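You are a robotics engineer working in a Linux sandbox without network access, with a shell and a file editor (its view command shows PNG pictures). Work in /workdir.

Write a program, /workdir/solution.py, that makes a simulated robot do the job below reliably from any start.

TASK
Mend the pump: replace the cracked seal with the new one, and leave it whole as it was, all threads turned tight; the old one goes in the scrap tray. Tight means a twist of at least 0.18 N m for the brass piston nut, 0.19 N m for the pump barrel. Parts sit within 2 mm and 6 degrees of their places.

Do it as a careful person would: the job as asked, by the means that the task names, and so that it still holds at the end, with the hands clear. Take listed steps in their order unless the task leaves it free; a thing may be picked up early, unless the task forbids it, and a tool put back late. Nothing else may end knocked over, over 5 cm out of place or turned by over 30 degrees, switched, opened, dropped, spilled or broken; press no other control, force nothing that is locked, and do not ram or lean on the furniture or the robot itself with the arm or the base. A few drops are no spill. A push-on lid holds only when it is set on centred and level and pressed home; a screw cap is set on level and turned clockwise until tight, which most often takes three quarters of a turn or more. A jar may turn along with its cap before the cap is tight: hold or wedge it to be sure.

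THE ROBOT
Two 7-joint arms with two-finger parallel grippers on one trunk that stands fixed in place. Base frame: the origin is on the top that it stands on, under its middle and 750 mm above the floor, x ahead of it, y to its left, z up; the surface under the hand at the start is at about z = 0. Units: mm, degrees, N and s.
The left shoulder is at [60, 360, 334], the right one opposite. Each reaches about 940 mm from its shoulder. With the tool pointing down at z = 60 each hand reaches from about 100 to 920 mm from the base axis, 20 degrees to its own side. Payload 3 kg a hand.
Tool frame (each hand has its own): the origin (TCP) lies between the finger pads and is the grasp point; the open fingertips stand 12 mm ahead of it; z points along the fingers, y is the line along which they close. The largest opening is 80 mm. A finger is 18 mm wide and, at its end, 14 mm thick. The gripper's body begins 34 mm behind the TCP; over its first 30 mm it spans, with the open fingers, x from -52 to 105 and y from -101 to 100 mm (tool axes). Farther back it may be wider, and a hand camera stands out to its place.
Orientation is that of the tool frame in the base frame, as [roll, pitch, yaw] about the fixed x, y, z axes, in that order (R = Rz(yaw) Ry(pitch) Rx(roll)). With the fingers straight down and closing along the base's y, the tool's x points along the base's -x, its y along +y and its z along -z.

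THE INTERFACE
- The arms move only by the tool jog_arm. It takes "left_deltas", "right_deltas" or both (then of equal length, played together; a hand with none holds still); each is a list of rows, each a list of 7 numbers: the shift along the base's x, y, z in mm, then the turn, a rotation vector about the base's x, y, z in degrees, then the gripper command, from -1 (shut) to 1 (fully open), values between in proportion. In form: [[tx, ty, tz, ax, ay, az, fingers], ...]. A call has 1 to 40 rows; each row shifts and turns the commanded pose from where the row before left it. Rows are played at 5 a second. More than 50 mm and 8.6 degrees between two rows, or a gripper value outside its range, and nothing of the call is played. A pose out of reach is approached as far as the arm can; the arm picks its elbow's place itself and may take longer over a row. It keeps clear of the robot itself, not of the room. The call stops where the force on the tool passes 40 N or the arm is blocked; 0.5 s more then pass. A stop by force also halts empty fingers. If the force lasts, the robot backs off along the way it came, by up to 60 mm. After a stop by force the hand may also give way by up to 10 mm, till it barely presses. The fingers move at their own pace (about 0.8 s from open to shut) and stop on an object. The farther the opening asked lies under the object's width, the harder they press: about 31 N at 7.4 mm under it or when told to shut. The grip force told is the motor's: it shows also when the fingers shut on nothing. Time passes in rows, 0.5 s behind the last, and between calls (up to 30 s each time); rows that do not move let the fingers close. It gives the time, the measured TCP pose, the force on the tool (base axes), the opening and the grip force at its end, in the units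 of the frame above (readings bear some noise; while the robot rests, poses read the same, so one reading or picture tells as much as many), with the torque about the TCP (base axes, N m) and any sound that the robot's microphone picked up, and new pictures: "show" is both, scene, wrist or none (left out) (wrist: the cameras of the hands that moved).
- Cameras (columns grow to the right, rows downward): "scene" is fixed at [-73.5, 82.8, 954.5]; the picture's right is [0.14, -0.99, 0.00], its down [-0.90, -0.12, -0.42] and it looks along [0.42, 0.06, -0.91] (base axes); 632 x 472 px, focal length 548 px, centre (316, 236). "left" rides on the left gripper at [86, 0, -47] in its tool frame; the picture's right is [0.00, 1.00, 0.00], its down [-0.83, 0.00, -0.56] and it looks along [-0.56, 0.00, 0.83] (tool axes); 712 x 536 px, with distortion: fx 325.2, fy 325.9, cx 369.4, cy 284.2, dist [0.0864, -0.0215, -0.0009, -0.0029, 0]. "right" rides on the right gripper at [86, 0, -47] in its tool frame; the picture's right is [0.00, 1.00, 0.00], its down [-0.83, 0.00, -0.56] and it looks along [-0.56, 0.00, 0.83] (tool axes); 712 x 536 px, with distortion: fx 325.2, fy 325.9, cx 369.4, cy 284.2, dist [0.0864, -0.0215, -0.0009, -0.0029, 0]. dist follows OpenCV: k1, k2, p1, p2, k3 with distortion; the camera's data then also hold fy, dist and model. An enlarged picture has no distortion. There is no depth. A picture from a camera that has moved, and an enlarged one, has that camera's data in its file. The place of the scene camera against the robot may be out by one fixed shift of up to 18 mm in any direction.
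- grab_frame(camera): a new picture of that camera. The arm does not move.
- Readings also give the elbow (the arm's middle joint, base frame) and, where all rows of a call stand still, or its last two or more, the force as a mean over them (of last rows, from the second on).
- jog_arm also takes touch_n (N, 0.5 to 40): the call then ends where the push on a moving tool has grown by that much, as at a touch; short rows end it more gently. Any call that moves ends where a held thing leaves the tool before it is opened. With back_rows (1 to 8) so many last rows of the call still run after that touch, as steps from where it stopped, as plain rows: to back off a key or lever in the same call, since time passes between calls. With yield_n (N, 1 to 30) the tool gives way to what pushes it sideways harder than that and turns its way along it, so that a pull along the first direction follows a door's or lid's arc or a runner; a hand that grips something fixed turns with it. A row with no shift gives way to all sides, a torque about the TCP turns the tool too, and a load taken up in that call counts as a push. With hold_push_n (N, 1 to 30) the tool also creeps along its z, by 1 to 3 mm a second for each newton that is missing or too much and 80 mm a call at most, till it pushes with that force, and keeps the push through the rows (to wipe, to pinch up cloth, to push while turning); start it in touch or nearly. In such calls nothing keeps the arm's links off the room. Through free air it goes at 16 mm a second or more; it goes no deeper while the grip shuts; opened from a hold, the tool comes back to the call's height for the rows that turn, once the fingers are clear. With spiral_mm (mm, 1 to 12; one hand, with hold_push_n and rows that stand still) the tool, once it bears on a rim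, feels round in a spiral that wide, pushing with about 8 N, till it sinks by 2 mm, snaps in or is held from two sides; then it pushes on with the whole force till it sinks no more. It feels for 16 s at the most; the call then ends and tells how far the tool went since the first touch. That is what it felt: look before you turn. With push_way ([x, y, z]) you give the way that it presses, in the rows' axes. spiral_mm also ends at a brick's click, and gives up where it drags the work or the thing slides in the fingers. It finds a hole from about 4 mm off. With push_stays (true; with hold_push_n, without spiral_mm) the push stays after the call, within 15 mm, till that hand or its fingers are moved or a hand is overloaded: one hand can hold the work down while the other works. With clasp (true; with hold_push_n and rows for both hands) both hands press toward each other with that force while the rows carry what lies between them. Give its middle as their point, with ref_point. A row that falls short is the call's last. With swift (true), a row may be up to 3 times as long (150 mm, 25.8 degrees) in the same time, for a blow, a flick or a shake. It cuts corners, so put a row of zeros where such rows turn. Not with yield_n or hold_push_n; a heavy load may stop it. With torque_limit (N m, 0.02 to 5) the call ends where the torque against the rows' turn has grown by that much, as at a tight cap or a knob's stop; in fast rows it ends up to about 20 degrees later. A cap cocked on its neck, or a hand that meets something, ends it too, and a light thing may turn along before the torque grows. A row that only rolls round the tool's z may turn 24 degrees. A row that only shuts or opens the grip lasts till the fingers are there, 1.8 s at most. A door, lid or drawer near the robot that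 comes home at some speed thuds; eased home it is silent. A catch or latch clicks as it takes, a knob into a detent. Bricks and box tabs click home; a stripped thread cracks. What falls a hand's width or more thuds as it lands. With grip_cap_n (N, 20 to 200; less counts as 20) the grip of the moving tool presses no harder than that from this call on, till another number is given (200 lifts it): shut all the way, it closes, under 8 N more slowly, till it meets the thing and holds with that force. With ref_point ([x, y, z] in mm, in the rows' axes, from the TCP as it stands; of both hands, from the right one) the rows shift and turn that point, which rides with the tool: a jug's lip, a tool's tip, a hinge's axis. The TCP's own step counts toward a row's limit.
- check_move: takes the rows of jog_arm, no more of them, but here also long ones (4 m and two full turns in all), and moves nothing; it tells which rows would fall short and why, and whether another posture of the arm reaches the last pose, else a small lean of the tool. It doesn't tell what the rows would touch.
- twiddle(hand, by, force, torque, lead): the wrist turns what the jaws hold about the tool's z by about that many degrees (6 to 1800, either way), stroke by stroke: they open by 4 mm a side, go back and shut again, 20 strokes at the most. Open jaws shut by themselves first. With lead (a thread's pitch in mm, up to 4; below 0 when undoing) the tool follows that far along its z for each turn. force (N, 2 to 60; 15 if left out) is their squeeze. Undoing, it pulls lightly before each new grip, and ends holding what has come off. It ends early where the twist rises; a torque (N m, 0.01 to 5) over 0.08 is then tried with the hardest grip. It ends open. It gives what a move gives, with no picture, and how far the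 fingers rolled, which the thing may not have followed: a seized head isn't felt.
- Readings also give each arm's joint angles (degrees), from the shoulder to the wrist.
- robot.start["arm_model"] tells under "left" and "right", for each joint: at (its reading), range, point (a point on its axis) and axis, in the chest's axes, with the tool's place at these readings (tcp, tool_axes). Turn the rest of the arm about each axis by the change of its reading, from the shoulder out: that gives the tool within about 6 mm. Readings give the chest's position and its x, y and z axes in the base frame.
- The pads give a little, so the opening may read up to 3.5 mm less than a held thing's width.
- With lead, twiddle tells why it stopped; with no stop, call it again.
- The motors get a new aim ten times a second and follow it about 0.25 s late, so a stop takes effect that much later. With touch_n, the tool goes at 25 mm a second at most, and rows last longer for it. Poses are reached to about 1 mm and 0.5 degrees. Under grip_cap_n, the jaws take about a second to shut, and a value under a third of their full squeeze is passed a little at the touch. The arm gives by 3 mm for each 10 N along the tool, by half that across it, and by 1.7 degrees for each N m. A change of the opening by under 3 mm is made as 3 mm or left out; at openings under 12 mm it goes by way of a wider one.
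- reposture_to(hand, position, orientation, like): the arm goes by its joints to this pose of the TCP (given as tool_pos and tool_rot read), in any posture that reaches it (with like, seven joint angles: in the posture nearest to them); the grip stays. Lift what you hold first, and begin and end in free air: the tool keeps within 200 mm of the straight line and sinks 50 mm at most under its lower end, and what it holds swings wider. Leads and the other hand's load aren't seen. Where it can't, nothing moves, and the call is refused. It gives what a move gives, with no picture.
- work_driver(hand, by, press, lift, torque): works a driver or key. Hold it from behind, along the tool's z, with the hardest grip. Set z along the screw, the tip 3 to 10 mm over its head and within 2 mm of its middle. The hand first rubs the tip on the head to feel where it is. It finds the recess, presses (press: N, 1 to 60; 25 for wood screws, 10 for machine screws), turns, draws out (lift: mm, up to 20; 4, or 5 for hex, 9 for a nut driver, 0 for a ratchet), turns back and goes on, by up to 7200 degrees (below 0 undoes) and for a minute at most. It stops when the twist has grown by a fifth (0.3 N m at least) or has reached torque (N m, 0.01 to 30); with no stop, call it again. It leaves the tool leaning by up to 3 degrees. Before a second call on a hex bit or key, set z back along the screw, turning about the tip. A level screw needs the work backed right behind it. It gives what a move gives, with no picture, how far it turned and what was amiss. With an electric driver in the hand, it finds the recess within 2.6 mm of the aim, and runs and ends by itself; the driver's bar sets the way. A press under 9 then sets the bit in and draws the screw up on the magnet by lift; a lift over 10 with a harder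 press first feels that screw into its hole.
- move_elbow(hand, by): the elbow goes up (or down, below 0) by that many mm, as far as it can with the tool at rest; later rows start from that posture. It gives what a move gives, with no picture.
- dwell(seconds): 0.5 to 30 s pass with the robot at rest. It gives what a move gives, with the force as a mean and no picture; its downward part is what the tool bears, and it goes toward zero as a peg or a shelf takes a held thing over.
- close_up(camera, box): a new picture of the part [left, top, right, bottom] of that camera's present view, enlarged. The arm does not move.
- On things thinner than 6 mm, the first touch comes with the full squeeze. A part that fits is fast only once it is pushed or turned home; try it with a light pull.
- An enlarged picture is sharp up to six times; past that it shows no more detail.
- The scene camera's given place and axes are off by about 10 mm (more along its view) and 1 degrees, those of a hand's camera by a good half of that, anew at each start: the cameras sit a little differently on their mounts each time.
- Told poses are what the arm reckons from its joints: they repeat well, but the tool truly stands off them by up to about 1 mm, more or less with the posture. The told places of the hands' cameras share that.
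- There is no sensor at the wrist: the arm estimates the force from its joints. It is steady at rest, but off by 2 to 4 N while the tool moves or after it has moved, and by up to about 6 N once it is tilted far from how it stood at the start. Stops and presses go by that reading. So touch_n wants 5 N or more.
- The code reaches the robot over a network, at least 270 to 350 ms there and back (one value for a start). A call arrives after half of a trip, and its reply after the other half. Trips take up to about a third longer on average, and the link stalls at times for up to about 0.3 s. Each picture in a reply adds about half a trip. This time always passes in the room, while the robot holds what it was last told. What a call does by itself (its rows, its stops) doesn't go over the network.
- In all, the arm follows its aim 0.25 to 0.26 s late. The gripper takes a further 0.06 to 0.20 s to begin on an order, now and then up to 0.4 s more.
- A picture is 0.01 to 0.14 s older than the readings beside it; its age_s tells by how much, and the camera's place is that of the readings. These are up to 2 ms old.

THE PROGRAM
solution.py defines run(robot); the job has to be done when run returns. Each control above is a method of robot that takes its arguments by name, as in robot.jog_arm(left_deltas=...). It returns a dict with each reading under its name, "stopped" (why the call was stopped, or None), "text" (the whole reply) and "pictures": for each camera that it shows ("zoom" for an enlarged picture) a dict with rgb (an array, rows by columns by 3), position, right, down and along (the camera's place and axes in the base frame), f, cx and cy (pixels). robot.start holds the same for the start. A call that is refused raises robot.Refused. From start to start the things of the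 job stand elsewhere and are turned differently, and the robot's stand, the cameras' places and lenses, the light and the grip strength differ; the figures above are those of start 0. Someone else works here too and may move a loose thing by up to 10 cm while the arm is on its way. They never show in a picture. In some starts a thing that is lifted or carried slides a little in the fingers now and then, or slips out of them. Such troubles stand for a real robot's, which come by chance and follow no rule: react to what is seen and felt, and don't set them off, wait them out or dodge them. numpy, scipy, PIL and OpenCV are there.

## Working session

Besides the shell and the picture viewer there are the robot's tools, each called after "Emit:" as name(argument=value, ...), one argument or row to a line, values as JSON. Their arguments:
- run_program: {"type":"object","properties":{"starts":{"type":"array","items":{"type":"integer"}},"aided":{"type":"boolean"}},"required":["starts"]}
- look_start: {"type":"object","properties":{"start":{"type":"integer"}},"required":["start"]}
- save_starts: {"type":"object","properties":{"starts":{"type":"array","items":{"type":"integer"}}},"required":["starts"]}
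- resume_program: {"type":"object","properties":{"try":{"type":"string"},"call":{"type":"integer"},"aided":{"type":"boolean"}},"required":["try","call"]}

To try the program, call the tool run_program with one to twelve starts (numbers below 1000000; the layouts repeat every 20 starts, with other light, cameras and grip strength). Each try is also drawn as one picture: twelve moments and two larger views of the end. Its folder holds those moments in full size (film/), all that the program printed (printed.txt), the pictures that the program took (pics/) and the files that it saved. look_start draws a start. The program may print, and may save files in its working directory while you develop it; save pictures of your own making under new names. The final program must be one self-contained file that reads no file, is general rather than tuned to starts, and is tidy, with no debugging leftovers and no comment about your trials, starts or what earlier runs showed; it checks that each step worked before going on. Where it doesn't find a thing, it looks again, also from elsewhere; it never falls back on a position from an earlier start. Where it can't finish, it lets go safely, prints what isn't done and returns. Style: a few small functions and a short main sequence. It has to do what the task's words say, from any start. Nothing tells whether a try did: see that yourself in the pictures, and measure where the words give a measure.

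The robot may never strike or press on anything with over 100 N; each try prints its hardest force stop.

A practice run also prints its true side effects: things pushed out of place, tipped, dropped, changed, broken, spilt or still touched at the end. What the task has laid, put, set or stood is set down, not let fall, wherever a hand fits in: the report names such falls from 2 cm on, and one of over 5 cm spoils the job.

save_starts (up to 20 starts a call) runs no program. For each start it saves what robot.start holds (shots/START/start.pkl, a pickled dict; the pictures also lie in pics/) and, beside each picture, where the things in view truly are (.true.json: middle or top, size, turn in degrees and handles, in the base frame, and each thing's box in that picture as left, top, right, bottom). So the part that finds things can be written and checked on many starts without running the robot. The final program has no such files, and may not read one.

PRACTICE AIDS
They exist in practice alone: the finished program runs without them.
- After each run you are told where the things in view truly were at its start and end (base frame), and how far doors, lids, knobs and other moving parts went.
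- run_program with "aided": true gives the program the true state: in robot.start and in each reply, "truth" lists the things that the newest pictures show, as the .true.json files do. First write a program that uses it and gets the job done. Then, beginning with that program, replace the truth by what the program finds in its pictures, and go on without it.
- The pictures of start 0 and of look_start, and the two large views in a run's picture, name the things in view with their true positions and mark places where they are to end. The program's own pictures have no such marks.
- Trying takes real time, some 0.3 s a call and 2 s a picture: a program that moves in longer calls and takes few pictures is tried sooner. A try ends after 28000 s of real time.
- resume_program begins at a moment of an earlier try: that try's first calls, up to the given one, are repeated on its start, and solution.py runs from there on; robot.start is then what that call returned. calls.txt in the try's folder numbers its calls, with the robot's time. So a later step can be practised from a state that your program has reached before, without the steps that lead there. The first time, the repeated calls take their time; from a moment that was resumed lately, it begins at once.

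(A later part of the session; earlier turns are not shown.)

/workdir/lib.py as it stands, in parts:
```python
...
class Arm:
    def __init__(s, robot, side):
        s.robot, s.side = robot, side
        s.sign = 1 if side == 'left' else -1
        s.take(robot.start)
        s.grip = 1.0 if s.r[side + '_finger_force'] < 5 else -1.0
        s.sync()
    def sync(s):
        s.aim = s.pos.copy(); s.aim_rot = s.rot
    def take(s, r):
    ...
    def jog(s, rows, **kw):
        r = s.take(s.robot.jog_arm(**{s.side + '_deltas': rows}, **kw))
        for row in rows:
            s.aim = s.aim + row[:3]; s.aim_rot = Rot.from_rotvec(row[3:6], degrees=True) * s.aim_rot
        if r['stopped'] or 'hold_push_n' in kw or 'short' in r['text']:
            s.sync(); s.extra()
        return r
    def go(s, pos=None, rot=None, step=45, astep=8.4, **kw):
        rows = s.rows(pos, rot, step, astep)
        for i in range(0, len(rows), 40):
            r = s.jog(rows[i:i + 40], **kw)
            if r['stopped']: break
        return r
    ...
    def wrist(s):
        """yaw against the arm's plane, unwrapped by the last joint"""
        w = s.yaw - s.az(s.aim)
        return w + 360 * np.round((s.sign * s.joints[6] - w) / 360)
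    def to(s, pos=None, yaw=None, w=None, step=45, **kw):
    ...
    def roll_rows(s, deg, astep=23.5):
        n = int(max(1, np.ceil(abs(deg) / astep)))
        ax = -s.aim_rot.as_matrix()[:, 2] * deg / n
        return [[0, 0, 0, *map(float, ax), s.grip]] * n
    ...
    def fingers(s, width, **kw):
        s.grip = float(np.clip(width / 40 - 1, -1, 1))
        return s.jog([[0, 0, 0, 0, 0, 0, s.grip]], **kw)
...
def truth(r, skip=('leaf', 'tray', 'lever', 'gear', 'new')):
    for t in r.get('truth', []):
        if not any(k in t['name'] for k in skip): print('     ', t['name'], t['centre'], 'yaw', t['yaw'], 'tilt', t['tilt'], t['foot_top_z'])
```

```bash
cd /workdir; cat mont.py; ls runs/011_start1 runs/011_start1/pics | head -80; cut -c1-260 runs/011_start1/printed.txt | head -220
```

```text
import sys, cv2, numpy as np
out, cols = sys.argv[1], int(sys.argv[2])
W = int(sys.argv[3])
ims = []
for f in sys.argv[4:]:
    im = cv2.imread(f)
    H = int(W * 0.753)
    s = min(W / im.shape[1], H / im.shape[0])
    im = cv2.resize(im, None, fx=s, fy=s, interpolation=cv2.INTER_AREA if s < 1 else cv2.INTER_CUBIC)
    c = np.zeros((H, W, 3), np.uint8); c[:im.shape[0], :im.shape[1]] = im[:H, :W]
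    p = f.split('/')
    cv2.putText(c, (p[1] + ' ' if len(p) > 2 else '') + p[-1][:-4], (5, 16), 0, 0.5, (0, 255, 0), 1)
    ims.append(c)
while len(ims) % cols: ims.append(np.zeros_like(ims[0]))
cv2.imwrite(out, np.vstack([np.hstack(ims[i:i + cols]) for i in range(0, len(ims), cols)]))
runs/011_start1:
calls.txt
film
film.png
log.pkl
pics
printed.txt
solution.py

runs/011_start1/pics:
000_left.json
000_left.png
000_right.json
000_right.png
000_scene.json
000_scene.png
004_zoom.json
004_zoom.png
006_zoom.json
006_zoom.png
009_zoom.json
009_zoom.png
019_zoom.json
019_zoom.png
033_zoom.json
033_zoom.png
043_zoom.json
043_zoom.png
053_zoom.json
053_zoom.png
082_zoom.json
082_zoom.png
090_zoom.json
090_zoom.png
100_zoom.json
100_zoom.png
106_right.json
106_right.png
107_zoom.json
107_zoom.png
109_zoom.json
109_zoom.png
112_zoom.json
112_zoom.png
114_zoom.json
114_zoom.png
124_zoom.json
124_zoom.png
131_zoom.json
131_zoom.png
134_zoom.json
134_zoom.png
136_zoom.json
136_zoom.png
146_zoom.json
146_zoom.png
160_zoom.json
160_zoom.png
166_zoom.json
166_zoom.png
168_zoom.json
168_zoom.png
170_zoom.json
170_zoom.png
172_zoom.json
172_zoom.png
174_zoom.json
174_zoom.png
176_zoom.json
176_zoom.png
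178_zoom.json
178_zoom.png
183_zoom.json
183_zoom.png
185_zoom.json
185_zoom.png
194_zoom.json
194_zoom.png
211_zoom.json
211_zoom.png
parked t=2.4 pos [279.4 590.1 400.3] err [-175.2  300.7   82.7] yaw 0.0 lean [0.1 0. ] F [ 1.2 -1.9 -1.5] T [0.32 0.34 0.05] w 80.0 0.1 q [-47 -44   0 148   0  76 -47]  
      pump barrel [355.0, 110.0, 84.0] yaw -90.0 tilt 0 [30.0, 138.0]
      pump barrel [355.0, 110.0, 84.0] yaw -90.0 tilt 0 [30.0, 138.0]
      pump barrel [355.0, 110.0, 84.0] yaw -90.0 tilt 0 [30.0, 138.0]
   settle t=13.2 pos [355.6 109.8 118.6] err [-0.  -0.1  0.6] yaw 179.9 lean [-0.2  0. ] F [ 1.7  0.7 -0.1] T [ 0.16  0.42 -0.09] w 80.0 0.0 q [  15   28   42  125  -30   38 -101]  
   settle t=14.2 pos [354.3 109.9 118.5] err [-0.7 -0.2  0.5] yaw 179.9 lean [-0.2  0. ] F [ 1.2  0.9 -0.3] T [ 0.1   0.46 -0.1 ] w 80.0 0.0 q [  15   28   42  125  -30   38 -101]  
   settle t=15.2 pos [355.7 110.  118.5] err [-0.  -0.2  0.5] yaw 179.9 lean [-0.2  0. ] F [ 1.4  0.6 -0.2] T [ 0.16  0.48 -0.1 ] w 80.0 0.1 q [  15   28   42  125  -30   38 -101]  
   settle t=16.3 pos [354.2 109.8 118.4] err [-0.8 -0.4  0.4] yaw 179.9 lean [-0.2  0. ] F [ 1.6  0.5 -0.5] T [ 0.18  0.49 -0.07] w 80.0 0.1 q [  15   28   42  125  -30   38 -101]  
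stroke t=23.0 pos [355.1 110.6 119.9] err [0.1 0.4 1.9] yaw -116.7 lean [0.1 0.3] F [4.5 3.3 2.9] T [ 0.15  0.32 -0.21] w 50.0 25.1 q [   5   34   53  124  -42   42 -158]  
      pump barrel [355.0, 110.0, 85.0] yaw 164.0 tilt 0 [31.0, 139.0]
stroke t=31.9 pos [355.2 110.7 120.9] err [0.2  0.5  1.46] yaw -116.7 lean [0.2 0.4] F [ 3.3  3.2 -1.1] T [ 0.29  0.1  -0.02] w 50.8 27.9 q [   4   34   53  124  -42   42 -157]  
stroke t=40.3 pos [354.9 110.3 122. ] err [-0.1   0.1   1.12] yaw -116.8 lean [ 0.2 -0. ] F [1.2 0.1 2.2] T [-0.09  0.18  0.05] w 50.2 26.3 q [   4   34   54  124  -42   43 -157]  
stroke t=48.6 pos [355.1 110.4 123.7] err [0.1  0.2  1.38] yaw -116.7 lean [ 0.2 -0.1] F [3.8 1.6 2.4] T [-0.06  0.36 -0.08] w 50.6 27.0 q [   5   33   53  124  -40   42 -158]  
stroke t=56.9 pos [354.4 110.  124.1] err [-0.6  -0.2   0.34] yaw -116.8 lean [-0.1 -0. ] F [ 2.1  0.8 -1.1] T [ 0.01  0.27 -0.05] w 50.4 26.8 q [   4   33   54  124  -40   43 -158]  
free after 5
      pump barrel [354.0, 109.0, 179.0] yaw 123.0 tilt 1 [125.0, 234.0]
   >> right joints allow a turn about the tool's z of: [140.0, -270.0] | stopped in row 5 (right hand): the force on the tool changed by as much as was asked; the commanded pose now lies on the row's line, as far along as the tool got
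barrel down t=69.2 pos [200.8 129.7  89.7] err [0. 0. 0.] yaw 60.0 lean [0.3 0.1] F [ 1.9 -0.3 -0.3] T [0.24 0.4  0.12] w 50.4 26.6 q [ 34  24  37 134 -30  30  35] STOP stopped in row 5 (right hand): the force on the tool changed by as much as was asked; the c
      brass piston nut [355.0, 110.0, 103.0] yaw -90.0 tilt 0 [90.0, 116.0]
      cracked seal [355.0, 110.0, 94.0] yaw -90.0 tilt 0 [87.0, 101.0]
   settle t=79.0 pos [354.8 110.2 114.8] err [-0.3  0.5  0.3] yaw 0.2 lean [-0.3  0.3] F [ 0.7  1.7 -1.9] T [0.08 0.21 0.05] w 36.3 0.2 q [ 30  24  27 126 -18  34  70]  
   settle t=80.0 pos [354.8 110.2 114.8] err [-0.5  0.7  0.3] yaw 0.2 lean [-0.3  0.3] F [ 0.7  1.7 -1.9] T [0.07 0.2  0.05] w 36.3 0.0 q [ 30  24  27 126 -18  34  70]  
   settle t=81.0 pos [355.1 109.1 114.7] err [-0.4 -0.2  0.2] yaw 0.2 lean [-0.3  0.4] F [ 0.9  2.3 -2.3] T [ 0.02  0.25 -0.01] w 36.3 0.0 q [ 30  24  27 126 -18  34  70]  
   settle t=82.1 pos [354.8 110.1 114.7] err [-0.6 -0.1  0.2] yaw 0.2 lean [-0.3  0.3] F [ 1.   2.2 -1.5] T [ 0.07  0.32 -0.05] w 36.3 0.1 q [ 30  24  27 126 -18  34  70]  
stroke t=86.8 pos [354.9 110.3 115.1] err [-0.5  0.1  0.6] yaw -116.9 lean [0.4 0.4] F [-0.1  1.3  3.4] T [0.22 0.18 0.  ] w 23.5 27.1 q [  -6   47   65  122  -58   51 -148]  
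      brass piston nut [355.0, 110.0, 103.0] yaw -46.0 tilt 0 [90.0, 116.0]
stroke t=96.1 pos [354.9 110.2 116.1] err [-0.5   0.    0.88] yaw -116.6 lean [0.4 0.1] F [0.6 0.4 2.7] T [ 0.31  0.49 -0.09] w 23.5 27.0 q [  -6   46   66  122  -58   51 -148]  
stroke t=104.5 pos [355.  110.5 116.5] err [-0.4   0.3   0.56] yaw -116.9 lean [0.5 0.3] F [-1.5  1.5  1.7] T [ 0.13  0.19 -0.15] w 23.5 26.4 q [  -6   47   66  122  -58   51 -148]  
stroke t=112.8 pos [354.7 109.9 117.4] err [-0.7  -0.3   0.74] yaw -116.7 lean [0.4 0.1] F [-3.2 -0.2  2.4] T [ 0.07  0.38 -0.06] w 23.5 26.9 q [  -6   46   66  122  -58   52 -148]  
stroke t=120.9 pos [354.7 109.8 117.9] err [-0.7  -0.4   0.52] yaw -116.6 lean [0.3 0.2] F [-1.5 -0.8  0.6] T [0.19 0.49 0.11] w 23.5 27.1 q [  -6   46   66  122  -58   52 -148]  
stroke t=129.0 pos [354.8 110.2 118.6] err [-0.6  0.   0.5] yaw -116.8 lean [0.4 0.3] F [-0.2 -0.4  3.1] T [0.13 0.34 0.07] w 23.5 26.7 q [  -6   47   66  122  -58   52 -148]  
stroke t=137.5 pos [354.9 110.1 119.2] err [-0.5  -0.1   0.38] yaw -116.9 lean [0.4 0.2] F [-1.2 -1.1  2.5] T [ 0.19  0.21 -0.18] w 23.5 27.3 q [  -6   47   66  122  -58   52 -148]  
stroke t=145.7 pos [354.7 109.9 119.9] err [-0.7  -0.3   0.36] yaw -116.7 lean [0.4 0.2] F [ 0.  -0.3  1.1] T [ 0.02  0.51 -0.02] w 23.5 27.0 q [  -6   46   66  122  -58   52 -148]  
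stroke t=153.8 pos [354.7 109.8 120.4] err [-0.7  -0.4   0.14] yaw -116.6 lean [0.2 0.2] F [-3.2 -1.2  1. ] T [0.09 0.24 0.01] w 23.5 26.8 q [  -6   46   66  122  -58   52 -149]  
stroke t=162.2 pos [355.2 110.3 120.9] err [-0.2   0.1  -0.08] yaw -116.6 lean [0.4 0.3] F [1.1 1.3 0.3] T [0.18 0.37 0.16] w 23.5 27.2 q [  -7   47   67  122  -58   52 -148]  
free after 10
      brass piston nut [355.0, 110.0, 148.0] yaw 63.0 tilt 0 [134.0, 161.0]
   >> right joints allow a turn about the tool's z of: [150.0, -230.0] | stopped in row 7 (right hand): the force on the tool changed by as much as was asked; the commanded pose now lies on the row's line, as far along as the tool got
nut down t=173.8 pos [251.5 260.9  24.8] err [0. 0. 0.] yaw 90.0 lean [-0.3 -0.1] F [1.5 1.3 2.4] T [ 0.12  0.16 -0.06] w 23.5 27.1 q [ 42  51  33 100 -40  42   6] STOP stopped in row 7 (right hand): the force on the tool changed by as much as was asked; the c
      cracked seal [355.0, 110.0, 94.0] yaw -90.0 tilt 0 [87.0, 101.0]
   settle t=182.3 pos [355.5 110.  101.4] err [-1.1 -1.   0.4] yaw 60.0 lean [ 0.  -0.1] F [ 0.3  1.6 -0.9] T [ 0.05  0.19 -0.1 ] w 59.6 0.1 q [ 22  28  35 125 -28  35  17]  
   settle t=183.4 pos [355.4 110.  101.3] err [-0.7 -1.   0.3] yaw 60.0 lean [ 0.  -0.1] F [ 0.3  1.7 -1. ] T [ 0.04  0.21 -0.11] w 59.6 0.0 q [ 22  28  35 125 -28  35  17]  
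   settle t=184.6 pos [354.3 109.9 101.2] err [-1.4 -1.1  0.2] yaw 60.0 lean [ 0.  -0.1] F [ 0.1  1.7 -0.7] T [ 0.03  0.25 -0.04] w 59.6 0.0 q [ 22  28  35 125 -28  35  17]  
   settle t=185.6 pos [355.4 110.8 101.2] err [-1.  -0.3  0.2] yaw 60.0 lean [ 0.  -0.1] F [ 0.1  1.4 -1.1] T [ 0.02  0.18 -0.08] w 59.6 0.1 q [ 22  28  35 125 -28  35  17]  
grip old t=187.7 pos [355.3 110.8 101.1] err [-1.1 -0.3  0.1] yaw 60.0 lean [ 0.  -0.1] F [ 0.   1.4 -1. ] T [ 0.03  0.18 -0.07] w 43.9 27.1 q [ 22  28  35 125 -28  35  17]  
up t=189.2 pos [354.8 110.1 111.9] err [-0.2  0.1 -0.1] yaw 59.9 lean [0.1 0. ] F [ 5.8  4.7 -3.1] T [ 0.21  0.45 -0.16] w 43.9 27.1 q [ 21  26  36 125 -26  36  16]  
      cracked seal [353.0, 108.0, 143.0] yaw -89.0 tilt 2 [135.0, 151.0]
   >> right joints allow a turn about the tool's z of: [130.0, -300.0] | stopped in row 7 (right hand): the force on the tool changed by as much as was asked; the commanded pose now lies on the row's line, as far along as the tool got
old down t=197.1 pos [378.8 -99.4  18.1] err [0. 0. 0.] yaw 0.3 lean [-0.1 -0.2] F [1.5 1.7 1.3] T [0.03 0.45 0.02] w 43.7 26.7 q [ 19  23  13 149 -33  10  63] STOP stopped in row 7 (right hand): the force on the tool changed by as much as was asked; the comma
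      cracked seal [378.0, -99.0, 11.0] yaw -148.0 tilt 0 [4.0, 18.0]
      new seal [257.0, 28.0, 7.0] yaw -112.0 tilt 0 [0.0, 14.0]
      new seal [257.0, 28.0, 7.0] yaw -112.0 tilt 0 [0.0, 14.0]
   settle t=210.4 pos [256.8  27.8  14.1] err [-0.5 -0.5  0.1] yaw 59.9 lean [-0.3  0.2] F [ 0.3  0.8 -1.1] T [0.24 0.27 0.05] w 55.6 0.0 q [ 30  28  24 143 -47  15  38]  
   settle t=211.5 pos [257.9  27.9  14.3] err [ 0.4 -0.6  0.3] yaw 59.9 lean [-0.3  0.2] F [-0.2  0.6 -0.8] T [0.23 0.19 0.06] w 55.6 0.1 q [ 30  28  24 143 -47  15  37]  
   settle t=212.6 pos [256.7  27.6  13.8] err [ 0.1 -1.  -0.2] yaw 59.9 lean [-0.3  0.2] F [-0.3  0.4 -0.4] T [ 0.23  0.16 -0.04] w 55.6 0.1 q [ 30  28  24 143 -47  15  38]  
   settle t=213.7 pos [256.7  28.9  14.2] err [-0.2 -0.1  0.2] yaw 59.9 lean [-0.3  0.2] F [-0.5  0.1 -0.6] T [ 0.22  0.09 -0.05] w 55.6 0.2 q [ 30  28  24 143 -47  15  38]  
grip new t=215.6 pos [256.7  28.8  14.1] err [-0.2 -0.2  0.1] yaw 59.9 lean [-0.3  0.2] F [-0.6  0.1 -0.5] T [ 0.2   0.09 -0.05] w 43.9 26.7 q [ 30  28  24 143 -47  15  38]  
      new seal [355.0, 108.0, 133.0] yaw -112.0 tilt 0 [126.0, 140.0]
   settle t=221.3 pos [354.9 110.3 121.7] err [-0.1 -0.5 -0.3] yaw 59.9 lean [-0.3  0.2] F [ 1.8  1.2 -1.9] T [ 0.11  0.43 -0.12] w 43.9 26.7 q [ 16  27  41 125 -28  38  17]  
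   settle t=222.3 pos [355.  110.2 121.8] err [-0.1 -0.3 -0.2] yaw 59.9 lean [-0.3  0.2] F [ 1.7  1.2 -1.8] T [ 0.1   0.43 -0.11] w 43.9 27.0 q [ 16  27  41 125 -28  38  17]  
   >> right joints allow a turn about the tool's z of: [160.0, -250.0] | stopped in row 9 (right hand): the force on the tool changed by as much as was asked; the commanded pose now lies on the row's line, as far along as the tool got
new on stud t=225.1 pos [355.4 110.5 100.8] err [0. 0. 0.] yaw 59.9 lean [-0.3  0.2] F [ 0.6  0.7 -0.3] T [ 0.11  0.43 -0.08] w 43.9 27.1 q [ 18  29  39 125 -31  36  19] STOP stopped in row 9 (right hand): the force on the tool changed by as much as was asked;
      new seal [355.0, 110.0, 94.0] yaw -112.0 tilt 0 [87.0, 101.0]
      brass piston nut [250.0, 260.0, 13.0] yaw -90.0 tilt 0 [0.0, 26.0]
      brass piston nut [250.0, 260.0, 13.0] yaw -90.0 tilt 0 [0.0, 26.0]
   settle t=235.4 pos [250.4 259.5  25.1] err [-0.6 -0.9  0.6] yaw 89.9 lean [ 0.2 -0.1] F [0.6 2.8 1.6] T [-0.05  0.32  0.07] w 59.8 0.0 q [ 40  52  36 100 -44  43   9]  
   settle t=236.5 pos [250.3 260.4  24.9] err [-0.3 -0.5  0.4] yaw 89.9 lean [ 0.2 -0.1] F [0.7 2.9 1.1] T [-0.11  0.28  0.05] w 59.8 0.1 q [ 40  52  36 100 -44  43   9]  
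   settle t=237.6 pos [250.3 260.4  24.9] err [ 0.  -0.1  0.4] yaw 89.9 lean [ 0.2 -0.1] F [0.7 2.9 1.1] T [-0.11  0.28  0.05] w 59.8 0.1 q [ 40  52  36 100 -44  43   9]  
   settle t=238.7 pos [249.4 259.8  24.8] err [-0.6 -0.3  0.3] yaw 89.9 lean [ 0.2 -0.1] F [1.6 3.1 1.9] T [-0.15  0.3  -0.06] w 59.8 0.1 q [ 40  52  36 100 -44  43   9]  
grip nut t=240.5 pos [249.2 259.8  24.5] err [-0.8 -0.3  0. ] yaw 89.9 lean [ 0.2 -0.1] F [1.4 3.  1.8] T [-0.14  0.27 -0.05] w 23.5 27.2 q [ 40  52  36 100 -44  43   9]  
      brass piston nut [354.0, 109.0, 134.0] yaw 63.0 tilt 0 [120.0, 147.0]
   settle t=249.4 pos [355.7 109.  135.4] err [-0.6 -0.8  0.4] yaw -117.1 lean [-0.2  0.1] F [ 1.9  2.7 -0.6] T [-0.04  0.45 -0.09] w 23.5 27.1 q [  -9   48   70  122  -58   56 -148]  
   settle t=250.5 pos [354.6 110.2 135.1] err [-1.  -0.6  0.1] yaw -117.0 lean [-0.2  0.1] F [ 1.8  2.7 -0.9] T [-0.11  0.4  -0.1 ] w 23.5 27.2 q [  -9   48   70  122  -58   56 -148]  
   settle t=251.6 pos [354.7 110.1 135.1] err [-1.3 -0.5  0.1] yaw -117.0 lean [-0.2  0.1] F [ 1.8  2.8 -0.9] T [-0.12  0.39 -0.1 ] w 23.5 26.8 q [  -9   48   70  122  -58   56 -148]  
   settle t=252.7 pos [355.4 110.2 134.9] err [-0.9 -0.3 -0.1] yaw -117.0 lean [-0.2  0.1] F [ 1.9  2.2 -1.3] T [-0.1   0.38 -0.12] w 23.5 26.6 q [  -9   48   70  122  -58   56 -148]  
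   >> right joints allow a turn about the tool's z of: [300.0, -60.0] | stopped in row 5 (right hand): the force on the tool changed by as much as was asked; the commanded pose now lies on the row's line, as far along as the tool got
nut on stud t=254.6 pos [354.9 110.2 125.5] err [0. 0. 0.] yaw -117.0 lean [-0.2  0.1] F [ 0.4  2.2 -0.4] T [ 0.12  0.32 -0.04] w 23.5 27.1 q [  -8   49   69  122  -59   55 -148] STOP stopped in row 5 (right hand): the force on the tool changed by as much as w
   >> right joints allow a turn about the tool's z of: [300.0, -60.0] | the right tool went since the first touch: [-0.1, -0.1, -0.1] | stopped in row 2 (right hand): it sank and bears again, or is held from two sides; the commanded pose is now the measured on
spiral t=260.1 pos [354.9 110.1 125.3] err [0. 0. 0.] yaw -117.5 lean [0.1 0.5] F [ 0.5  0.6 -0.8] T [ 0.21  0.24 -0.06] w 23.5 27.2 q [  -8   48   69  122  -59   54 -147] STOP stopped in row 2 (right hand): it sank and bears again, or is held from two sides; 
screw t=269.3 pos [354.8 110.  124.6] err [-0.2  0.   0.8] yaw -17.3 lean [0.2 0. ] F [0.  2.  0.7] T [-0.04  0.34 -0.06] w 23.5 27.2 q [ 30  22  28 126 -18  35  88]  
      brass piston nut [355.0, 110.0, 108.0] yaw 163.0 tilt 0 [95.0, 121.0]
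   >> right joints allow a turn about the tool's z of: [280.0, -80.0] | stopped in row 3 (right hand): the torque grew by the amount asked; the commanded pose is now the measured one
screw t=277.9 pos [355.3 110.3 124.2] err [0. 0. 0.] yaw -137.3 lean [-0.  -0.1] F [1.8 1.2 0.2] T [ 0.16  0.38 -0.13] w 23.5 27.1 q [  -6   46   66  122  -56   52 -129] STOP stopped in row 3 (right hand): the torque grew by the amount asked; the commanded pos
      brass piston nut [355.0, 110.0, 108.0] yaw 151.0 tilt 0 [95.0, 121.0]
 tighten t=279.7 pos [355.3 110.2 124.2] err [ 0.  -0.1  0. ] yaw -143.0 lean [-0.1 -0.1] F [1.6 1.5 0.1] T [ 0.03  0.35 -0.1 ] w 23.5 26.7 q [  -6   45   66  122  -55   51 -124]  
      brass piston nut [355.0, 110.0, 108.0] yaw 145.0 tilt 0 [95.0, 121.0]
 tighten t=281.5 pos [355.3 110.2 124.1] err [ 0.  -0.1 -0.1] yaw -148.7 lean [-0.1 -0.1] F [ 1.2 -0.1  0.3] T [ 0.16  0.33 -0.11] w 23.5 27.0 q [  -5   44   65  122  -54   51 -118]  
      brass piston nut [355.0, 110.0, 108.0] yaw 139.0 tilt 0 [95.0, 121.0]
 tighten t=283.4 pos [355.4 110.3 123.7] err [ 0.1  0.  -0.5] yaw -155.2 lean [-0.1 -0. ] F [ 1.2 -0.5  0.4] T [0.22 0.42 0.02] w 23.5 27.1 q [  -5   43   64  122  -53   50 -112]  
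      brass piston nut [355.0, 110.0, 108.0] yaw 133.0 tilt 0 [95.0, 121.0]
 tighten t=285.2 pos [355.4 110.3 123.7] err [ 0.1  0.  -0.5] yaw -160.9 lean [-0.1 -0. ] F [0.6 1.7 0.2] T [ 0.09  0.36 -0.09] w 23.5 26.7 q [  -4   42   63  122  -52   49 -107]  
      brass piston nut [355.0, 110.0, 108.0] yaw 127.0 tilt 0 [95.0, 121.0]
 tighten t=287.0 pos [355.4 110.3 123.7] err [ 0.1  0.  -0.5] yaw -167.1 lean [-0.1 -0. ] F [1.  0.3 0.6] T [ 0.16  0.18 -0.1 ] w 23.5 27.1 q [  -3   41   62  123  -51   49 -102]  
      brass piston nut [355.0, 110.0, 108.0] yaw 121.0 tilt 0 [95.0, 121.0]
 tighten t=288.8 pos [355.4 110.2 123.7] err [ 0.1 -0.1 -0.5] yaw -172.9 lean [-0.1 -0. ] F [ 1.2  0.7 -0.2] T [ 0.1   0.48 -0.11] w 23.5 26.6 q [ -3  41  62 123 -51  48 -96]  
      brass piston nut [355.0, 110.0, 108.0] yaw 115.0 tilt 0 [95.0, 121.0]
      new seal [355.0, 110.0, 94.0] yaw -112.0 tilt 0 [87.0, 101.0]
      brass piston nut [355.0, 110.0, 108.0] yaw 115.0 tilt 0 [95.0, 121.0]
      pump barrel [201.0, 129.0, 54.0] yaw -60.0 tilt 0 [0.0, 108.0]
   settle t=301.2 pos [200.4 129.5  87.9] err [-0.4 -1.  -0.1] yaw 60.1 lean [ 0.1 -0. ] F [-0.2  0.8  0. ] T [ 0.12  0.33 -0.09] w 80.0 0.1 q [ 29  26  41 134 -35  31  38]  
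   settle t=302.3 pos [200.2 130.3  87.7] err [-0.2 -0.7 -0.3] yaw 60.1 lean [ 0.1 -0. ] F [ 0.4  1.2 -0.5] T [ 0.15  0.34 -0.11] w 80.0 0.1 q [ 29  26  41 133 -35  31  38]  
   settle t=303.4 pos [199.9 130.   87.7] err [-0.3 -0.7 -0.3] yaw 60.1 lean [0.1 0. ] F [ 0.3  0.9 -0.7] T [ 0.16  0.34 -0.22] w 80.0 0.1 q [ 29  26  41 134 -35  31  39]  
grip barrel t=305.3 pos [200.  129.9  87.6] err [-0.2 -0.8 -0.4] yaw 60.1 lean [ 0.1 -0. ] F [ 0.9  0.9 -0.8] T [ 0.17  0.37 -0.22] w 50.6 27.3 q [ 29  26  41 134 -35  31  38]  
      pump barrel [353.0, 109.0, 181.0] yaw 123.0 tilt 0 [127.0, 236.0]
   settle t=315.1 pos [355.2 109.5 194.4] err [-1.7 -0.9 -0.6] yaw -117.2 lean [-0.   0.1] F [ 1.9  2.5 -1.4] T [-0.04  0.45 -0.16] w 50.6 26.9 q [ -13   39   75  122  -47   56 -154]  
   settle t=316.1 pos [355.2 110.5 195.5] err [-1.5 -0.4  0.5] yaw -117.2 lean [0.  0.1] F [ 2.4  2.6 -1.9] T [ 0.05  0.43 -0.16] w 50.6 27.5 q [ -13   39   75  122  -47   57 -154]  
   settle t=317.2 pos [355.1 110.5 195.1] err [-1.4  0.1  0.1] yaw -117.2 lean [0.  0.1] F [ 2.2  2.5 -2.2] T [ 0.04  0.41 -0.16] w 50.6 27.0 q [ -12   39   75  122  -47   57 -154]  
   settle t=318.3 pos [355.3 109.4 194.5] err [-1.1 -0.5 -0.5] yaw -117.2 lean [0.  0.1] F [ 1.7  2.3 -1.4] T [ 0.04  0.34 -0.18] w 50.6 27.1 q [ -13   39   75  122  -47   56 -154]  
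   >> right joints allow a turn about the tool's z of: [300.0, -60.0] | stopped in row 26 (right hand): the force on the tool changed by as much as was asked; the commanded pose now lies on the row's line, as far along as the tool got
barrel on t=324.4 pos [354.6 109.8 122.2] err [0. 0. 0.] yaw -117.2 lean [0.  0.2] F [ 0.5  0.5 -1.7] T [ 0.13  0.2  -0.01] w 50.4 27.3 q [  -5   44   65  122  -55   50 -150] STOP stopped in row 26 (right hand): the force on the tool changed by as much as was 
   settle t=327.8 pos [355.8 109.8 122.4] err [ 0.4 -0.4  0.2] yaw -117.2 lean [0.  0.2] F [0.4 0.9 0.4] T [ 0.07  0.23 -0.05] w 60.5 0.0 q [  -5   44   65  122  -55   50 -150]  
   settle t=328.8 pos [354.6 109.9 122.4] err [ 0.  -0.5  0.2] yaw -117.2 lean [0.  0.2] F [0.2 1.  0.1] T [ 0.1   0.22 -0.04] w 60.5 0.0 q [  -5   44   65  122  -55   50 -150]  
   settle t=329.9 pos [354.7 109.8 122.4] err [-0.3 -0.7  0.2] yaw -117.2 lean [0.  0.2] F [0.2 0.9 0.3] T [ 0.11  0.22 -0.02] w 60.5 0.1 q [  -5   44   65  122  -55   50 -150]  
   settle t=331.0 pos [355.7 109.7 122.1] err [ 0.4 -1.  -0.1] yaw -117.2 lean [0.  0.2] F [-0.2  0.7 -0.5] T [ 0.11  0.17 -0.12] w 60.5 0.0 q [  -5   44   65  122  -55   50 -150]  
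screw t=338.2 pos [354.7 110.2 121.1] err [-0.6 -0.5  0.4] yaw -17.1 lean [ 0.4 -0.1] F [-2.8  0.   1.2] T [ 0.09  0.35 -0.07] w 50.4 27.4 q [ 37  22  21 126 -14  34  85]  
      pump barrel [355.0, 110.0, 88.0] yaw -139.0 tilt 0 [34.0, 142.0]
   >> right joints allow a turn about the tool's z of: [280.0, -80.0] | stopped in row 3 (right hand): the torque grew by the amount asked; the commanded pose is now the measured one
screw t=347.6 pos [354.9 110.  121.2] err [0. 0. 0.] yaw -137.1 lean [-0.2  0.1] F [1.4 2.8 0.1] T [-0.01  0.34  0.06] w 51.0 27.4 q [  -3   41   62  123  -51   48 -132] STOP stopped in row 3 (right hand): the torque grew by the amount asked; the commanded pos
      pump barrel [355.0, 110.0, 88.0] yaw -159.0 tilt 0 [34.0, 142.0]
 tighten t=349.4 pos [354.9 110.  121.2] err [0. 0. 0.] yaw -142.8 lean [-0.2  0.1] F [2.1 0.5 0.5] T [0.2  0.46 0.  ] w 51.0 27.2 q [  -2   40   61  123  -50   47 -127]  
      pump barrel [355.0, 110.0, 88.0] yaw -165.0 tilt 0 [34.0, 142.0]
 tighten t=351.2 pos [354.9 110.  121.1] err [ 0.   0.  -0.1] yaw -148.9 lean [-0.2  0.1] F [ 2.2 -0.1  1.3] T [ 0.16  0.38 -0.11] w 51.0 27.1 q [  -2   39   60  123  -49   47 -121]  
      pump barrel [355.0, 110.0, 88.0] yaw -171.0 tilt 0 [34.0, 142.0]
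 tighten t=353.1 pos [354.9 110.  121.1] err [ 0.   0.  -0.1] yaw -154.6 lean [-0.2  0.1] F [1.8 1.2 1.1] T [-0.07  0.37 -0.06] w 51.0 27.1 q [  -1   39   59  123  -48   46 -116]  
      pump barrel [355.0, 110.0, 87.0] yaw -177.0 tilt 0 [33.0, 141.0]
 tighten t=354.9 pos [354.9 110.1 121.1] err [ 0.   0.1 -0.1] yaw -160.7 lean [-0.1  0.1] F [1.9 1.5 2.6] T [ 0.1   0.46 -0.19] w 51.0 27.4 q [   0   38   58  123  -47   45 -110]  
      pump barrel [355.0, 110.0, 87.0] yaw 177.0 tilt 0 [33.0, 141.0]
 tighten t=356.8 pos [354.9 110.1 121.1] err [ 0.   0.1 -0.1] yaw -166.8 lean [-0.1  0.1] F [1.  0.3 1. ] T [ 0.18  0.23 -0.14] w 51.0 27.3 q [   1   37   58  123  -46   45 -105]  
      pump barrel [355.0, 110.0, 87.0] yaw 171.0 tilt 0 [33.0, 141.0]
 tighten t=358.6 pos [354.9 110.1 121.1] err [ 0.   0.1 -0.1] yaw -172.6 lean [-0.1  0.1] F [ 1.8 -1.1  0.9] T [0.33 0.49 0.01] w 51.0 27.1 q [   1   36   57  124  -45   44 -100]  
      pump barrel [355.0, 110.0, 87.0] yaw 165.0 tilt 0 [33.0, 141.0]
      pump barrel [355.0, 110.0, 87.0] yaw 165.0 tilt 0 [33.0, 141.0]
```

```bash
cd /workdir; python3 mont.py tmp/m1.png 4 480 runs/011_start1/pics/{004,006,009,033,043,082,090,100,107,109,112,114}_zoom.png; python3 mont.py tmp/m2.png 4 480 runs/011_start1/pics/{124,131,134,136,146,160,183,185,194,211}_zoom.png runs/011_start1/pics/106_right.png; ls runs/011_start1/pics | tail -20; cat runs/011_start1/pics/004_zoom.json
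```

```text
194_zoom.json
194_zoom.png
211_zoom.json
211_zoom.png
217_zoom.json
217_zoom.png
219_zoom.json
219_zoom.png
221_zoom.json
221_zoom.png
223_zoom.json
223_zoom.png
225_zoom.json
225_zoom.png
227_zoom.json
227_zoom.png
229_zoom.json
229_zoom.png
232_zoom.json
232_zoom.png
{"position": [268.9, 109.8, 308.0], "right": [0.0008, 1.0, 0.0011], "down": [0.8269, -0.0013, 0.5623], "along": [0.5623, 0.0004, -0.8269], "f": 1048.4, "cx": 357.7, "cy": 463.9, "age_s": 0.029}
```

View /workdir/tmp/m1.png

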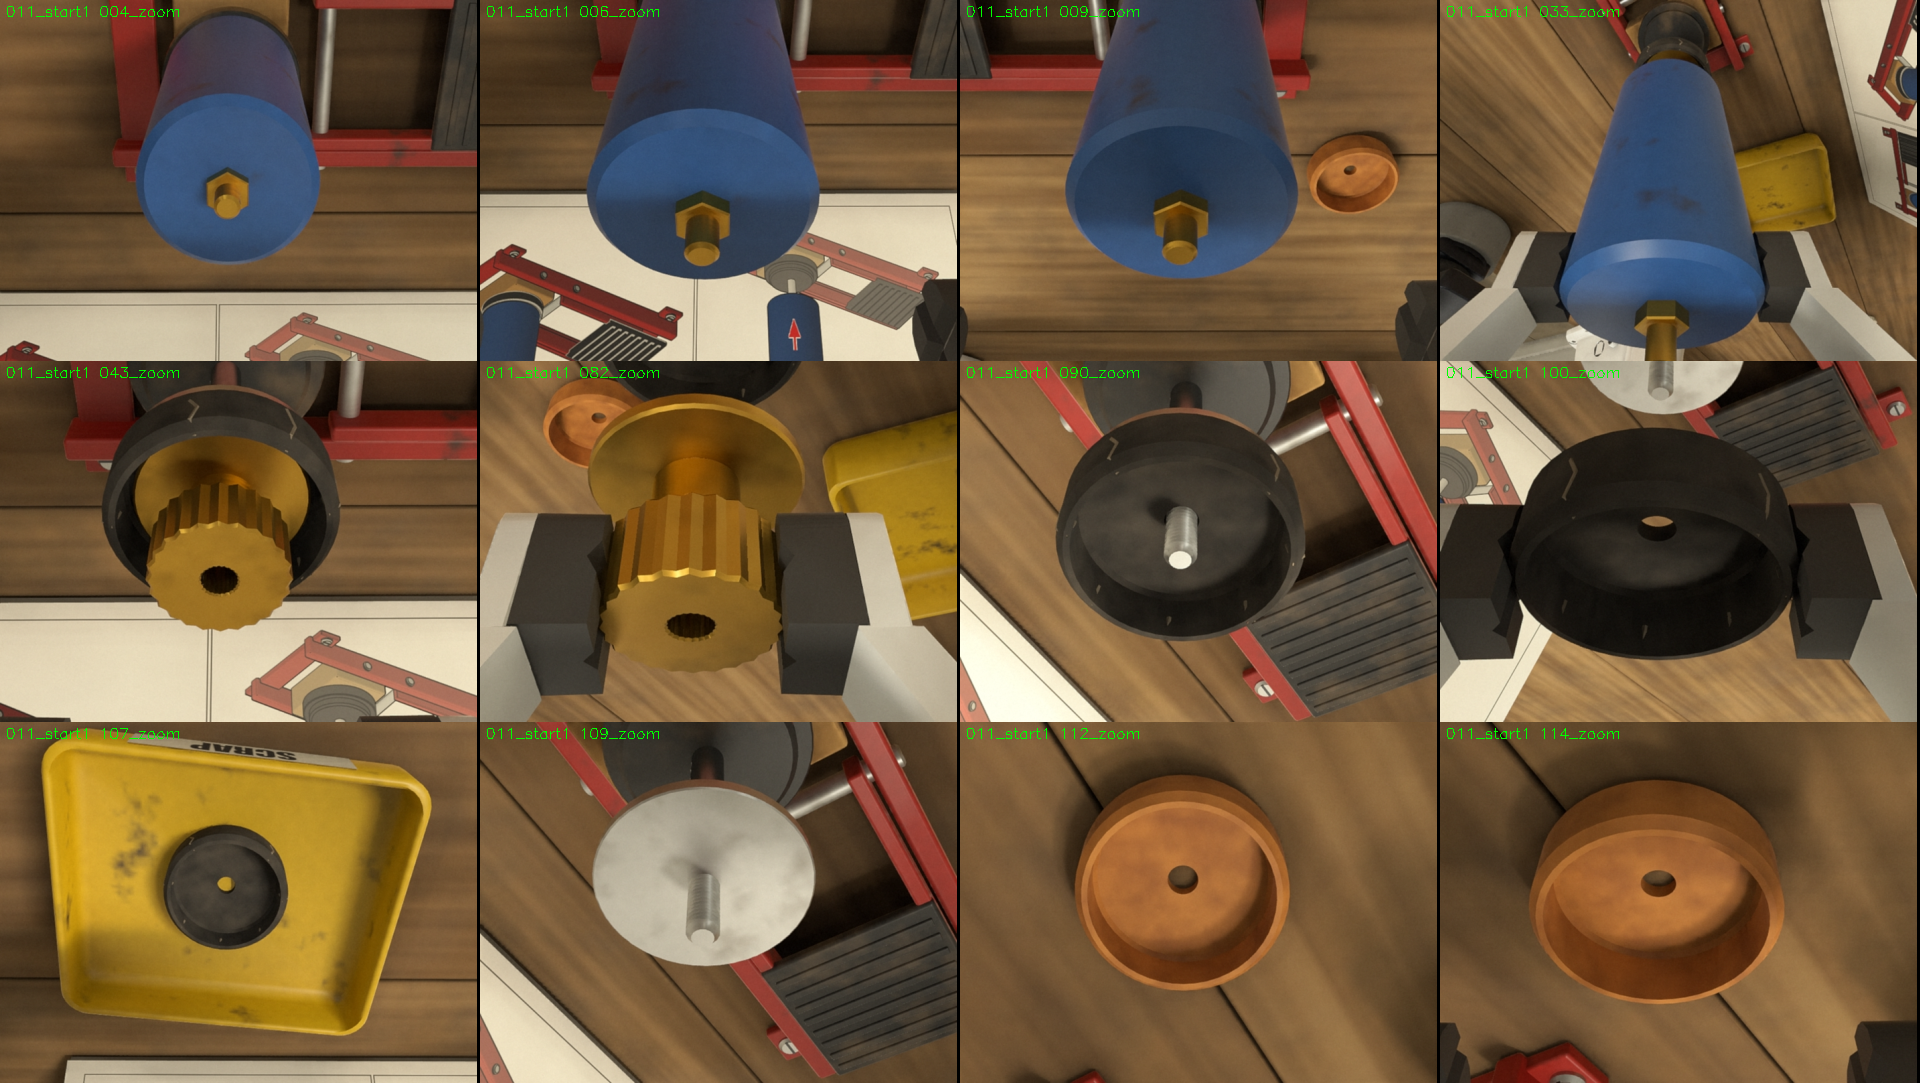

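View /workdir/tmp/m2.png

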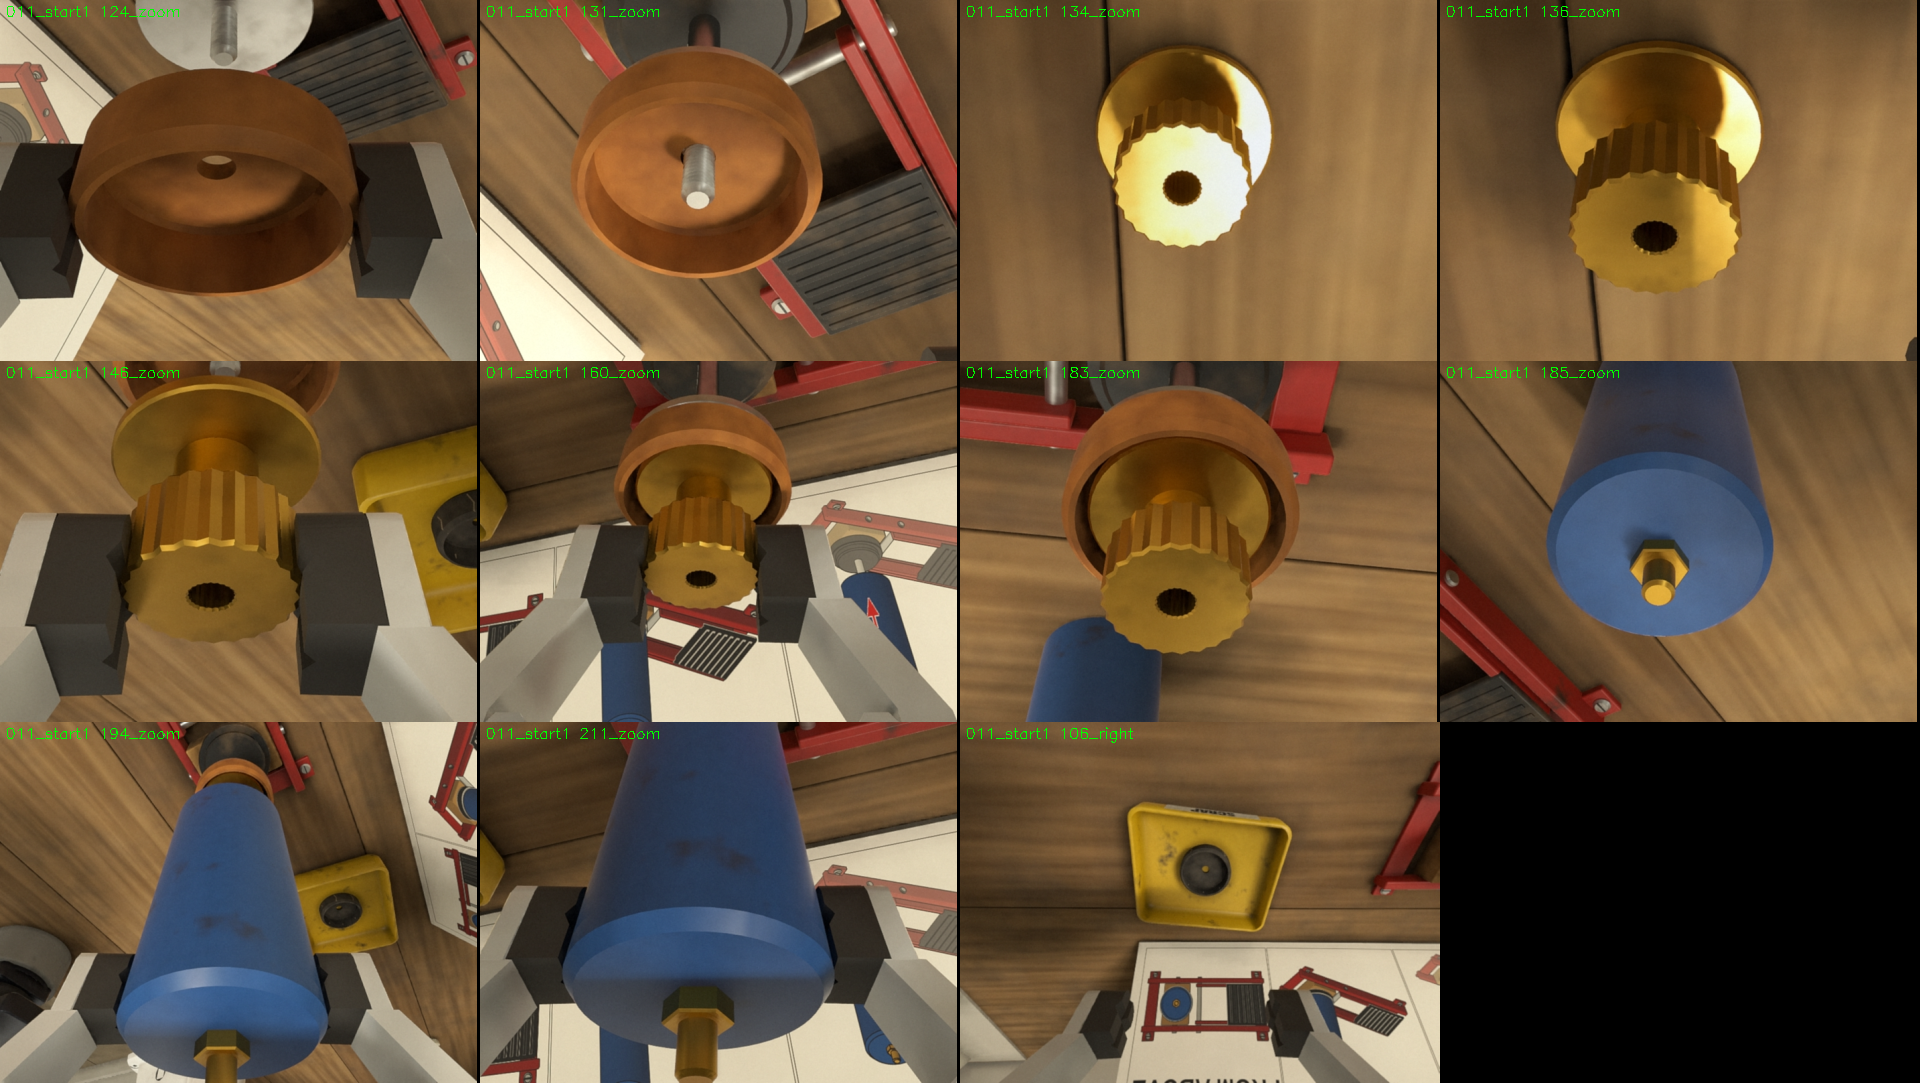

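```bash
cd /workdir; cp solution.py tmp/exp011.py; cat > solution.py <<'EOF'
import sys, re; sys.path.insert(0, '/workdir')
from lib import *
P = np.array([355., 110.])
def G(w): return float(np.clip(w / 40 - 1, -1, 1))
def yaw_of(A, name):
    r = A.robot.close_up(camera=A.side, box=[250, 250, 450, 400])
    for t in r['truth']:
        if name in t['name']: return t['yaw'], t['foot_top_z'][0]
def still(A, n=4): return [[0, 0, 0, 0, 0, 0, A.grip]] * n
def regrip(A, width, w, dz):
    rows = [[0, 0, dz, 0, 0, 0, A.grip], [0, 0, 0, 0, 0, 0, G(width + 9)]]
    A.grip = G(width + 9); rows += A.roll_rows(w - A.wrist())
    A.grip = -1; rows += [[0, 0, 0, 0, 0, 0, -1]]
    return rows
def brief(A, tag, name=None):
    m = A.rot.as_matrix(); r = A.r
    keys = ('clock', 'left_', 'right_', 'chest', 'right joints')
    txt = ' | '.join(l for l in r['text'].split('\n') if not l.startswith(keys))
    print(tag, 't=%.0f z=%.1f yaw=%.0f Tz=%.2f Fz=%.1f w=%.1f g=%.0f' % (r['clock'], A.pos[2], np.degrees(np.arctan2(-m[1, 0], -m[0, 0])), A.torque[2], A.force[2], A.width, r[A.side + '_finger_force']), yaw_of(A, name) if name else '', txt[:330])
def unscrew(A, name, width, pitch):
    for k in range(14):
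        A.jog(regrip(A, width, -75, 0 if k == 0 else -4 + pitch * 0.72) + A.roll_rows(260))
        z0 = A.pos[2]
        A.go(A.aim + [0, 0, 4])
        if A.pos[2] - z0 > 2.5: print('free after', k + 1); return True
def study(A, name, width, pitch):
    A.jog(regrip(A, width, -75, 0)); A.jog(still(A)); brief(A, 'gripped', name)
    T = []
    for i in range(5): A.jog(still(A, 5)); T.append(A.torque[2])
    print('rest rows', T); T = []
    for i in range(4): A.take(A.robot.dwell(seconds=2)); T.append(A.torque[2])
    print('dwell', T)
    A.jog(A.roll_rows(260) + still(A)); brief(A, 'undone', name)
    A.jog(regrip(A, width, 100, 0))
    A.take(A.robot.twiddle(hand=A.side, by=400, force=25, torque=0.3, lead=pitch)); A.sync(); A.grip = G(A.width); brief(A, 'twiddle', name)
    A.jog(regrip(A, width, -75, 0) + A.roll_rows(260)+ still(A)); brief(A, 'undone', name)
    A.jog(regrip(A, width, 185, 0))
    for i in range(4):
        if A.wrist() < -40: A.jog(regrip(A, width, 185, 0))
        A.jog(A.roll_rows(-75 - A.wrist(), 10), torque_limit=0.25); brief(A, 'slow limit')
        A.jog(still(A)); brief(A, '  rest', name)
    A.jog(regrip(A, width, 185, 0)); A.jog(still(A)); brief(A, 'regripped', name)
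    for i in range(14):
        A.jog(A.roll_rows(-8, 4) + still(A)); brief(A, '  step', name)
def run(robot):
    L = Arm(robot, 'left'); R = Arm(robot, 'right')
    L.take(robot.reposture_to(hand='left', position=[280, 590, 400], orientation=[180, 0, 180], like=[-45, -40, 0, 145, 0, 75, -45]))
    R.to([*P, 260], 0); R.to([*P, 160]); R.to([*P, 118], step=20)
    study(R, 'barrel', 51, 2)
    if not unscrew(R, 'barrel', 51, 2): return
    B = (200, 130)
    R.to([*P, 215], step=15); R.to([*B, 215], 60); R.to([*B, 100]); R.to([*B, 75], touch_n=6, step=3)
    R.fingers(75); R.to([*B, 160]); R.fingers(36)
    R.to([*P, 160], 0); R.to([*P, 114.5], step=20)
    study(R, 'nut', 24.5, 1)
    R.fingers(60); R.to([*P, 200])
EOF
```

```text
(no output)
```

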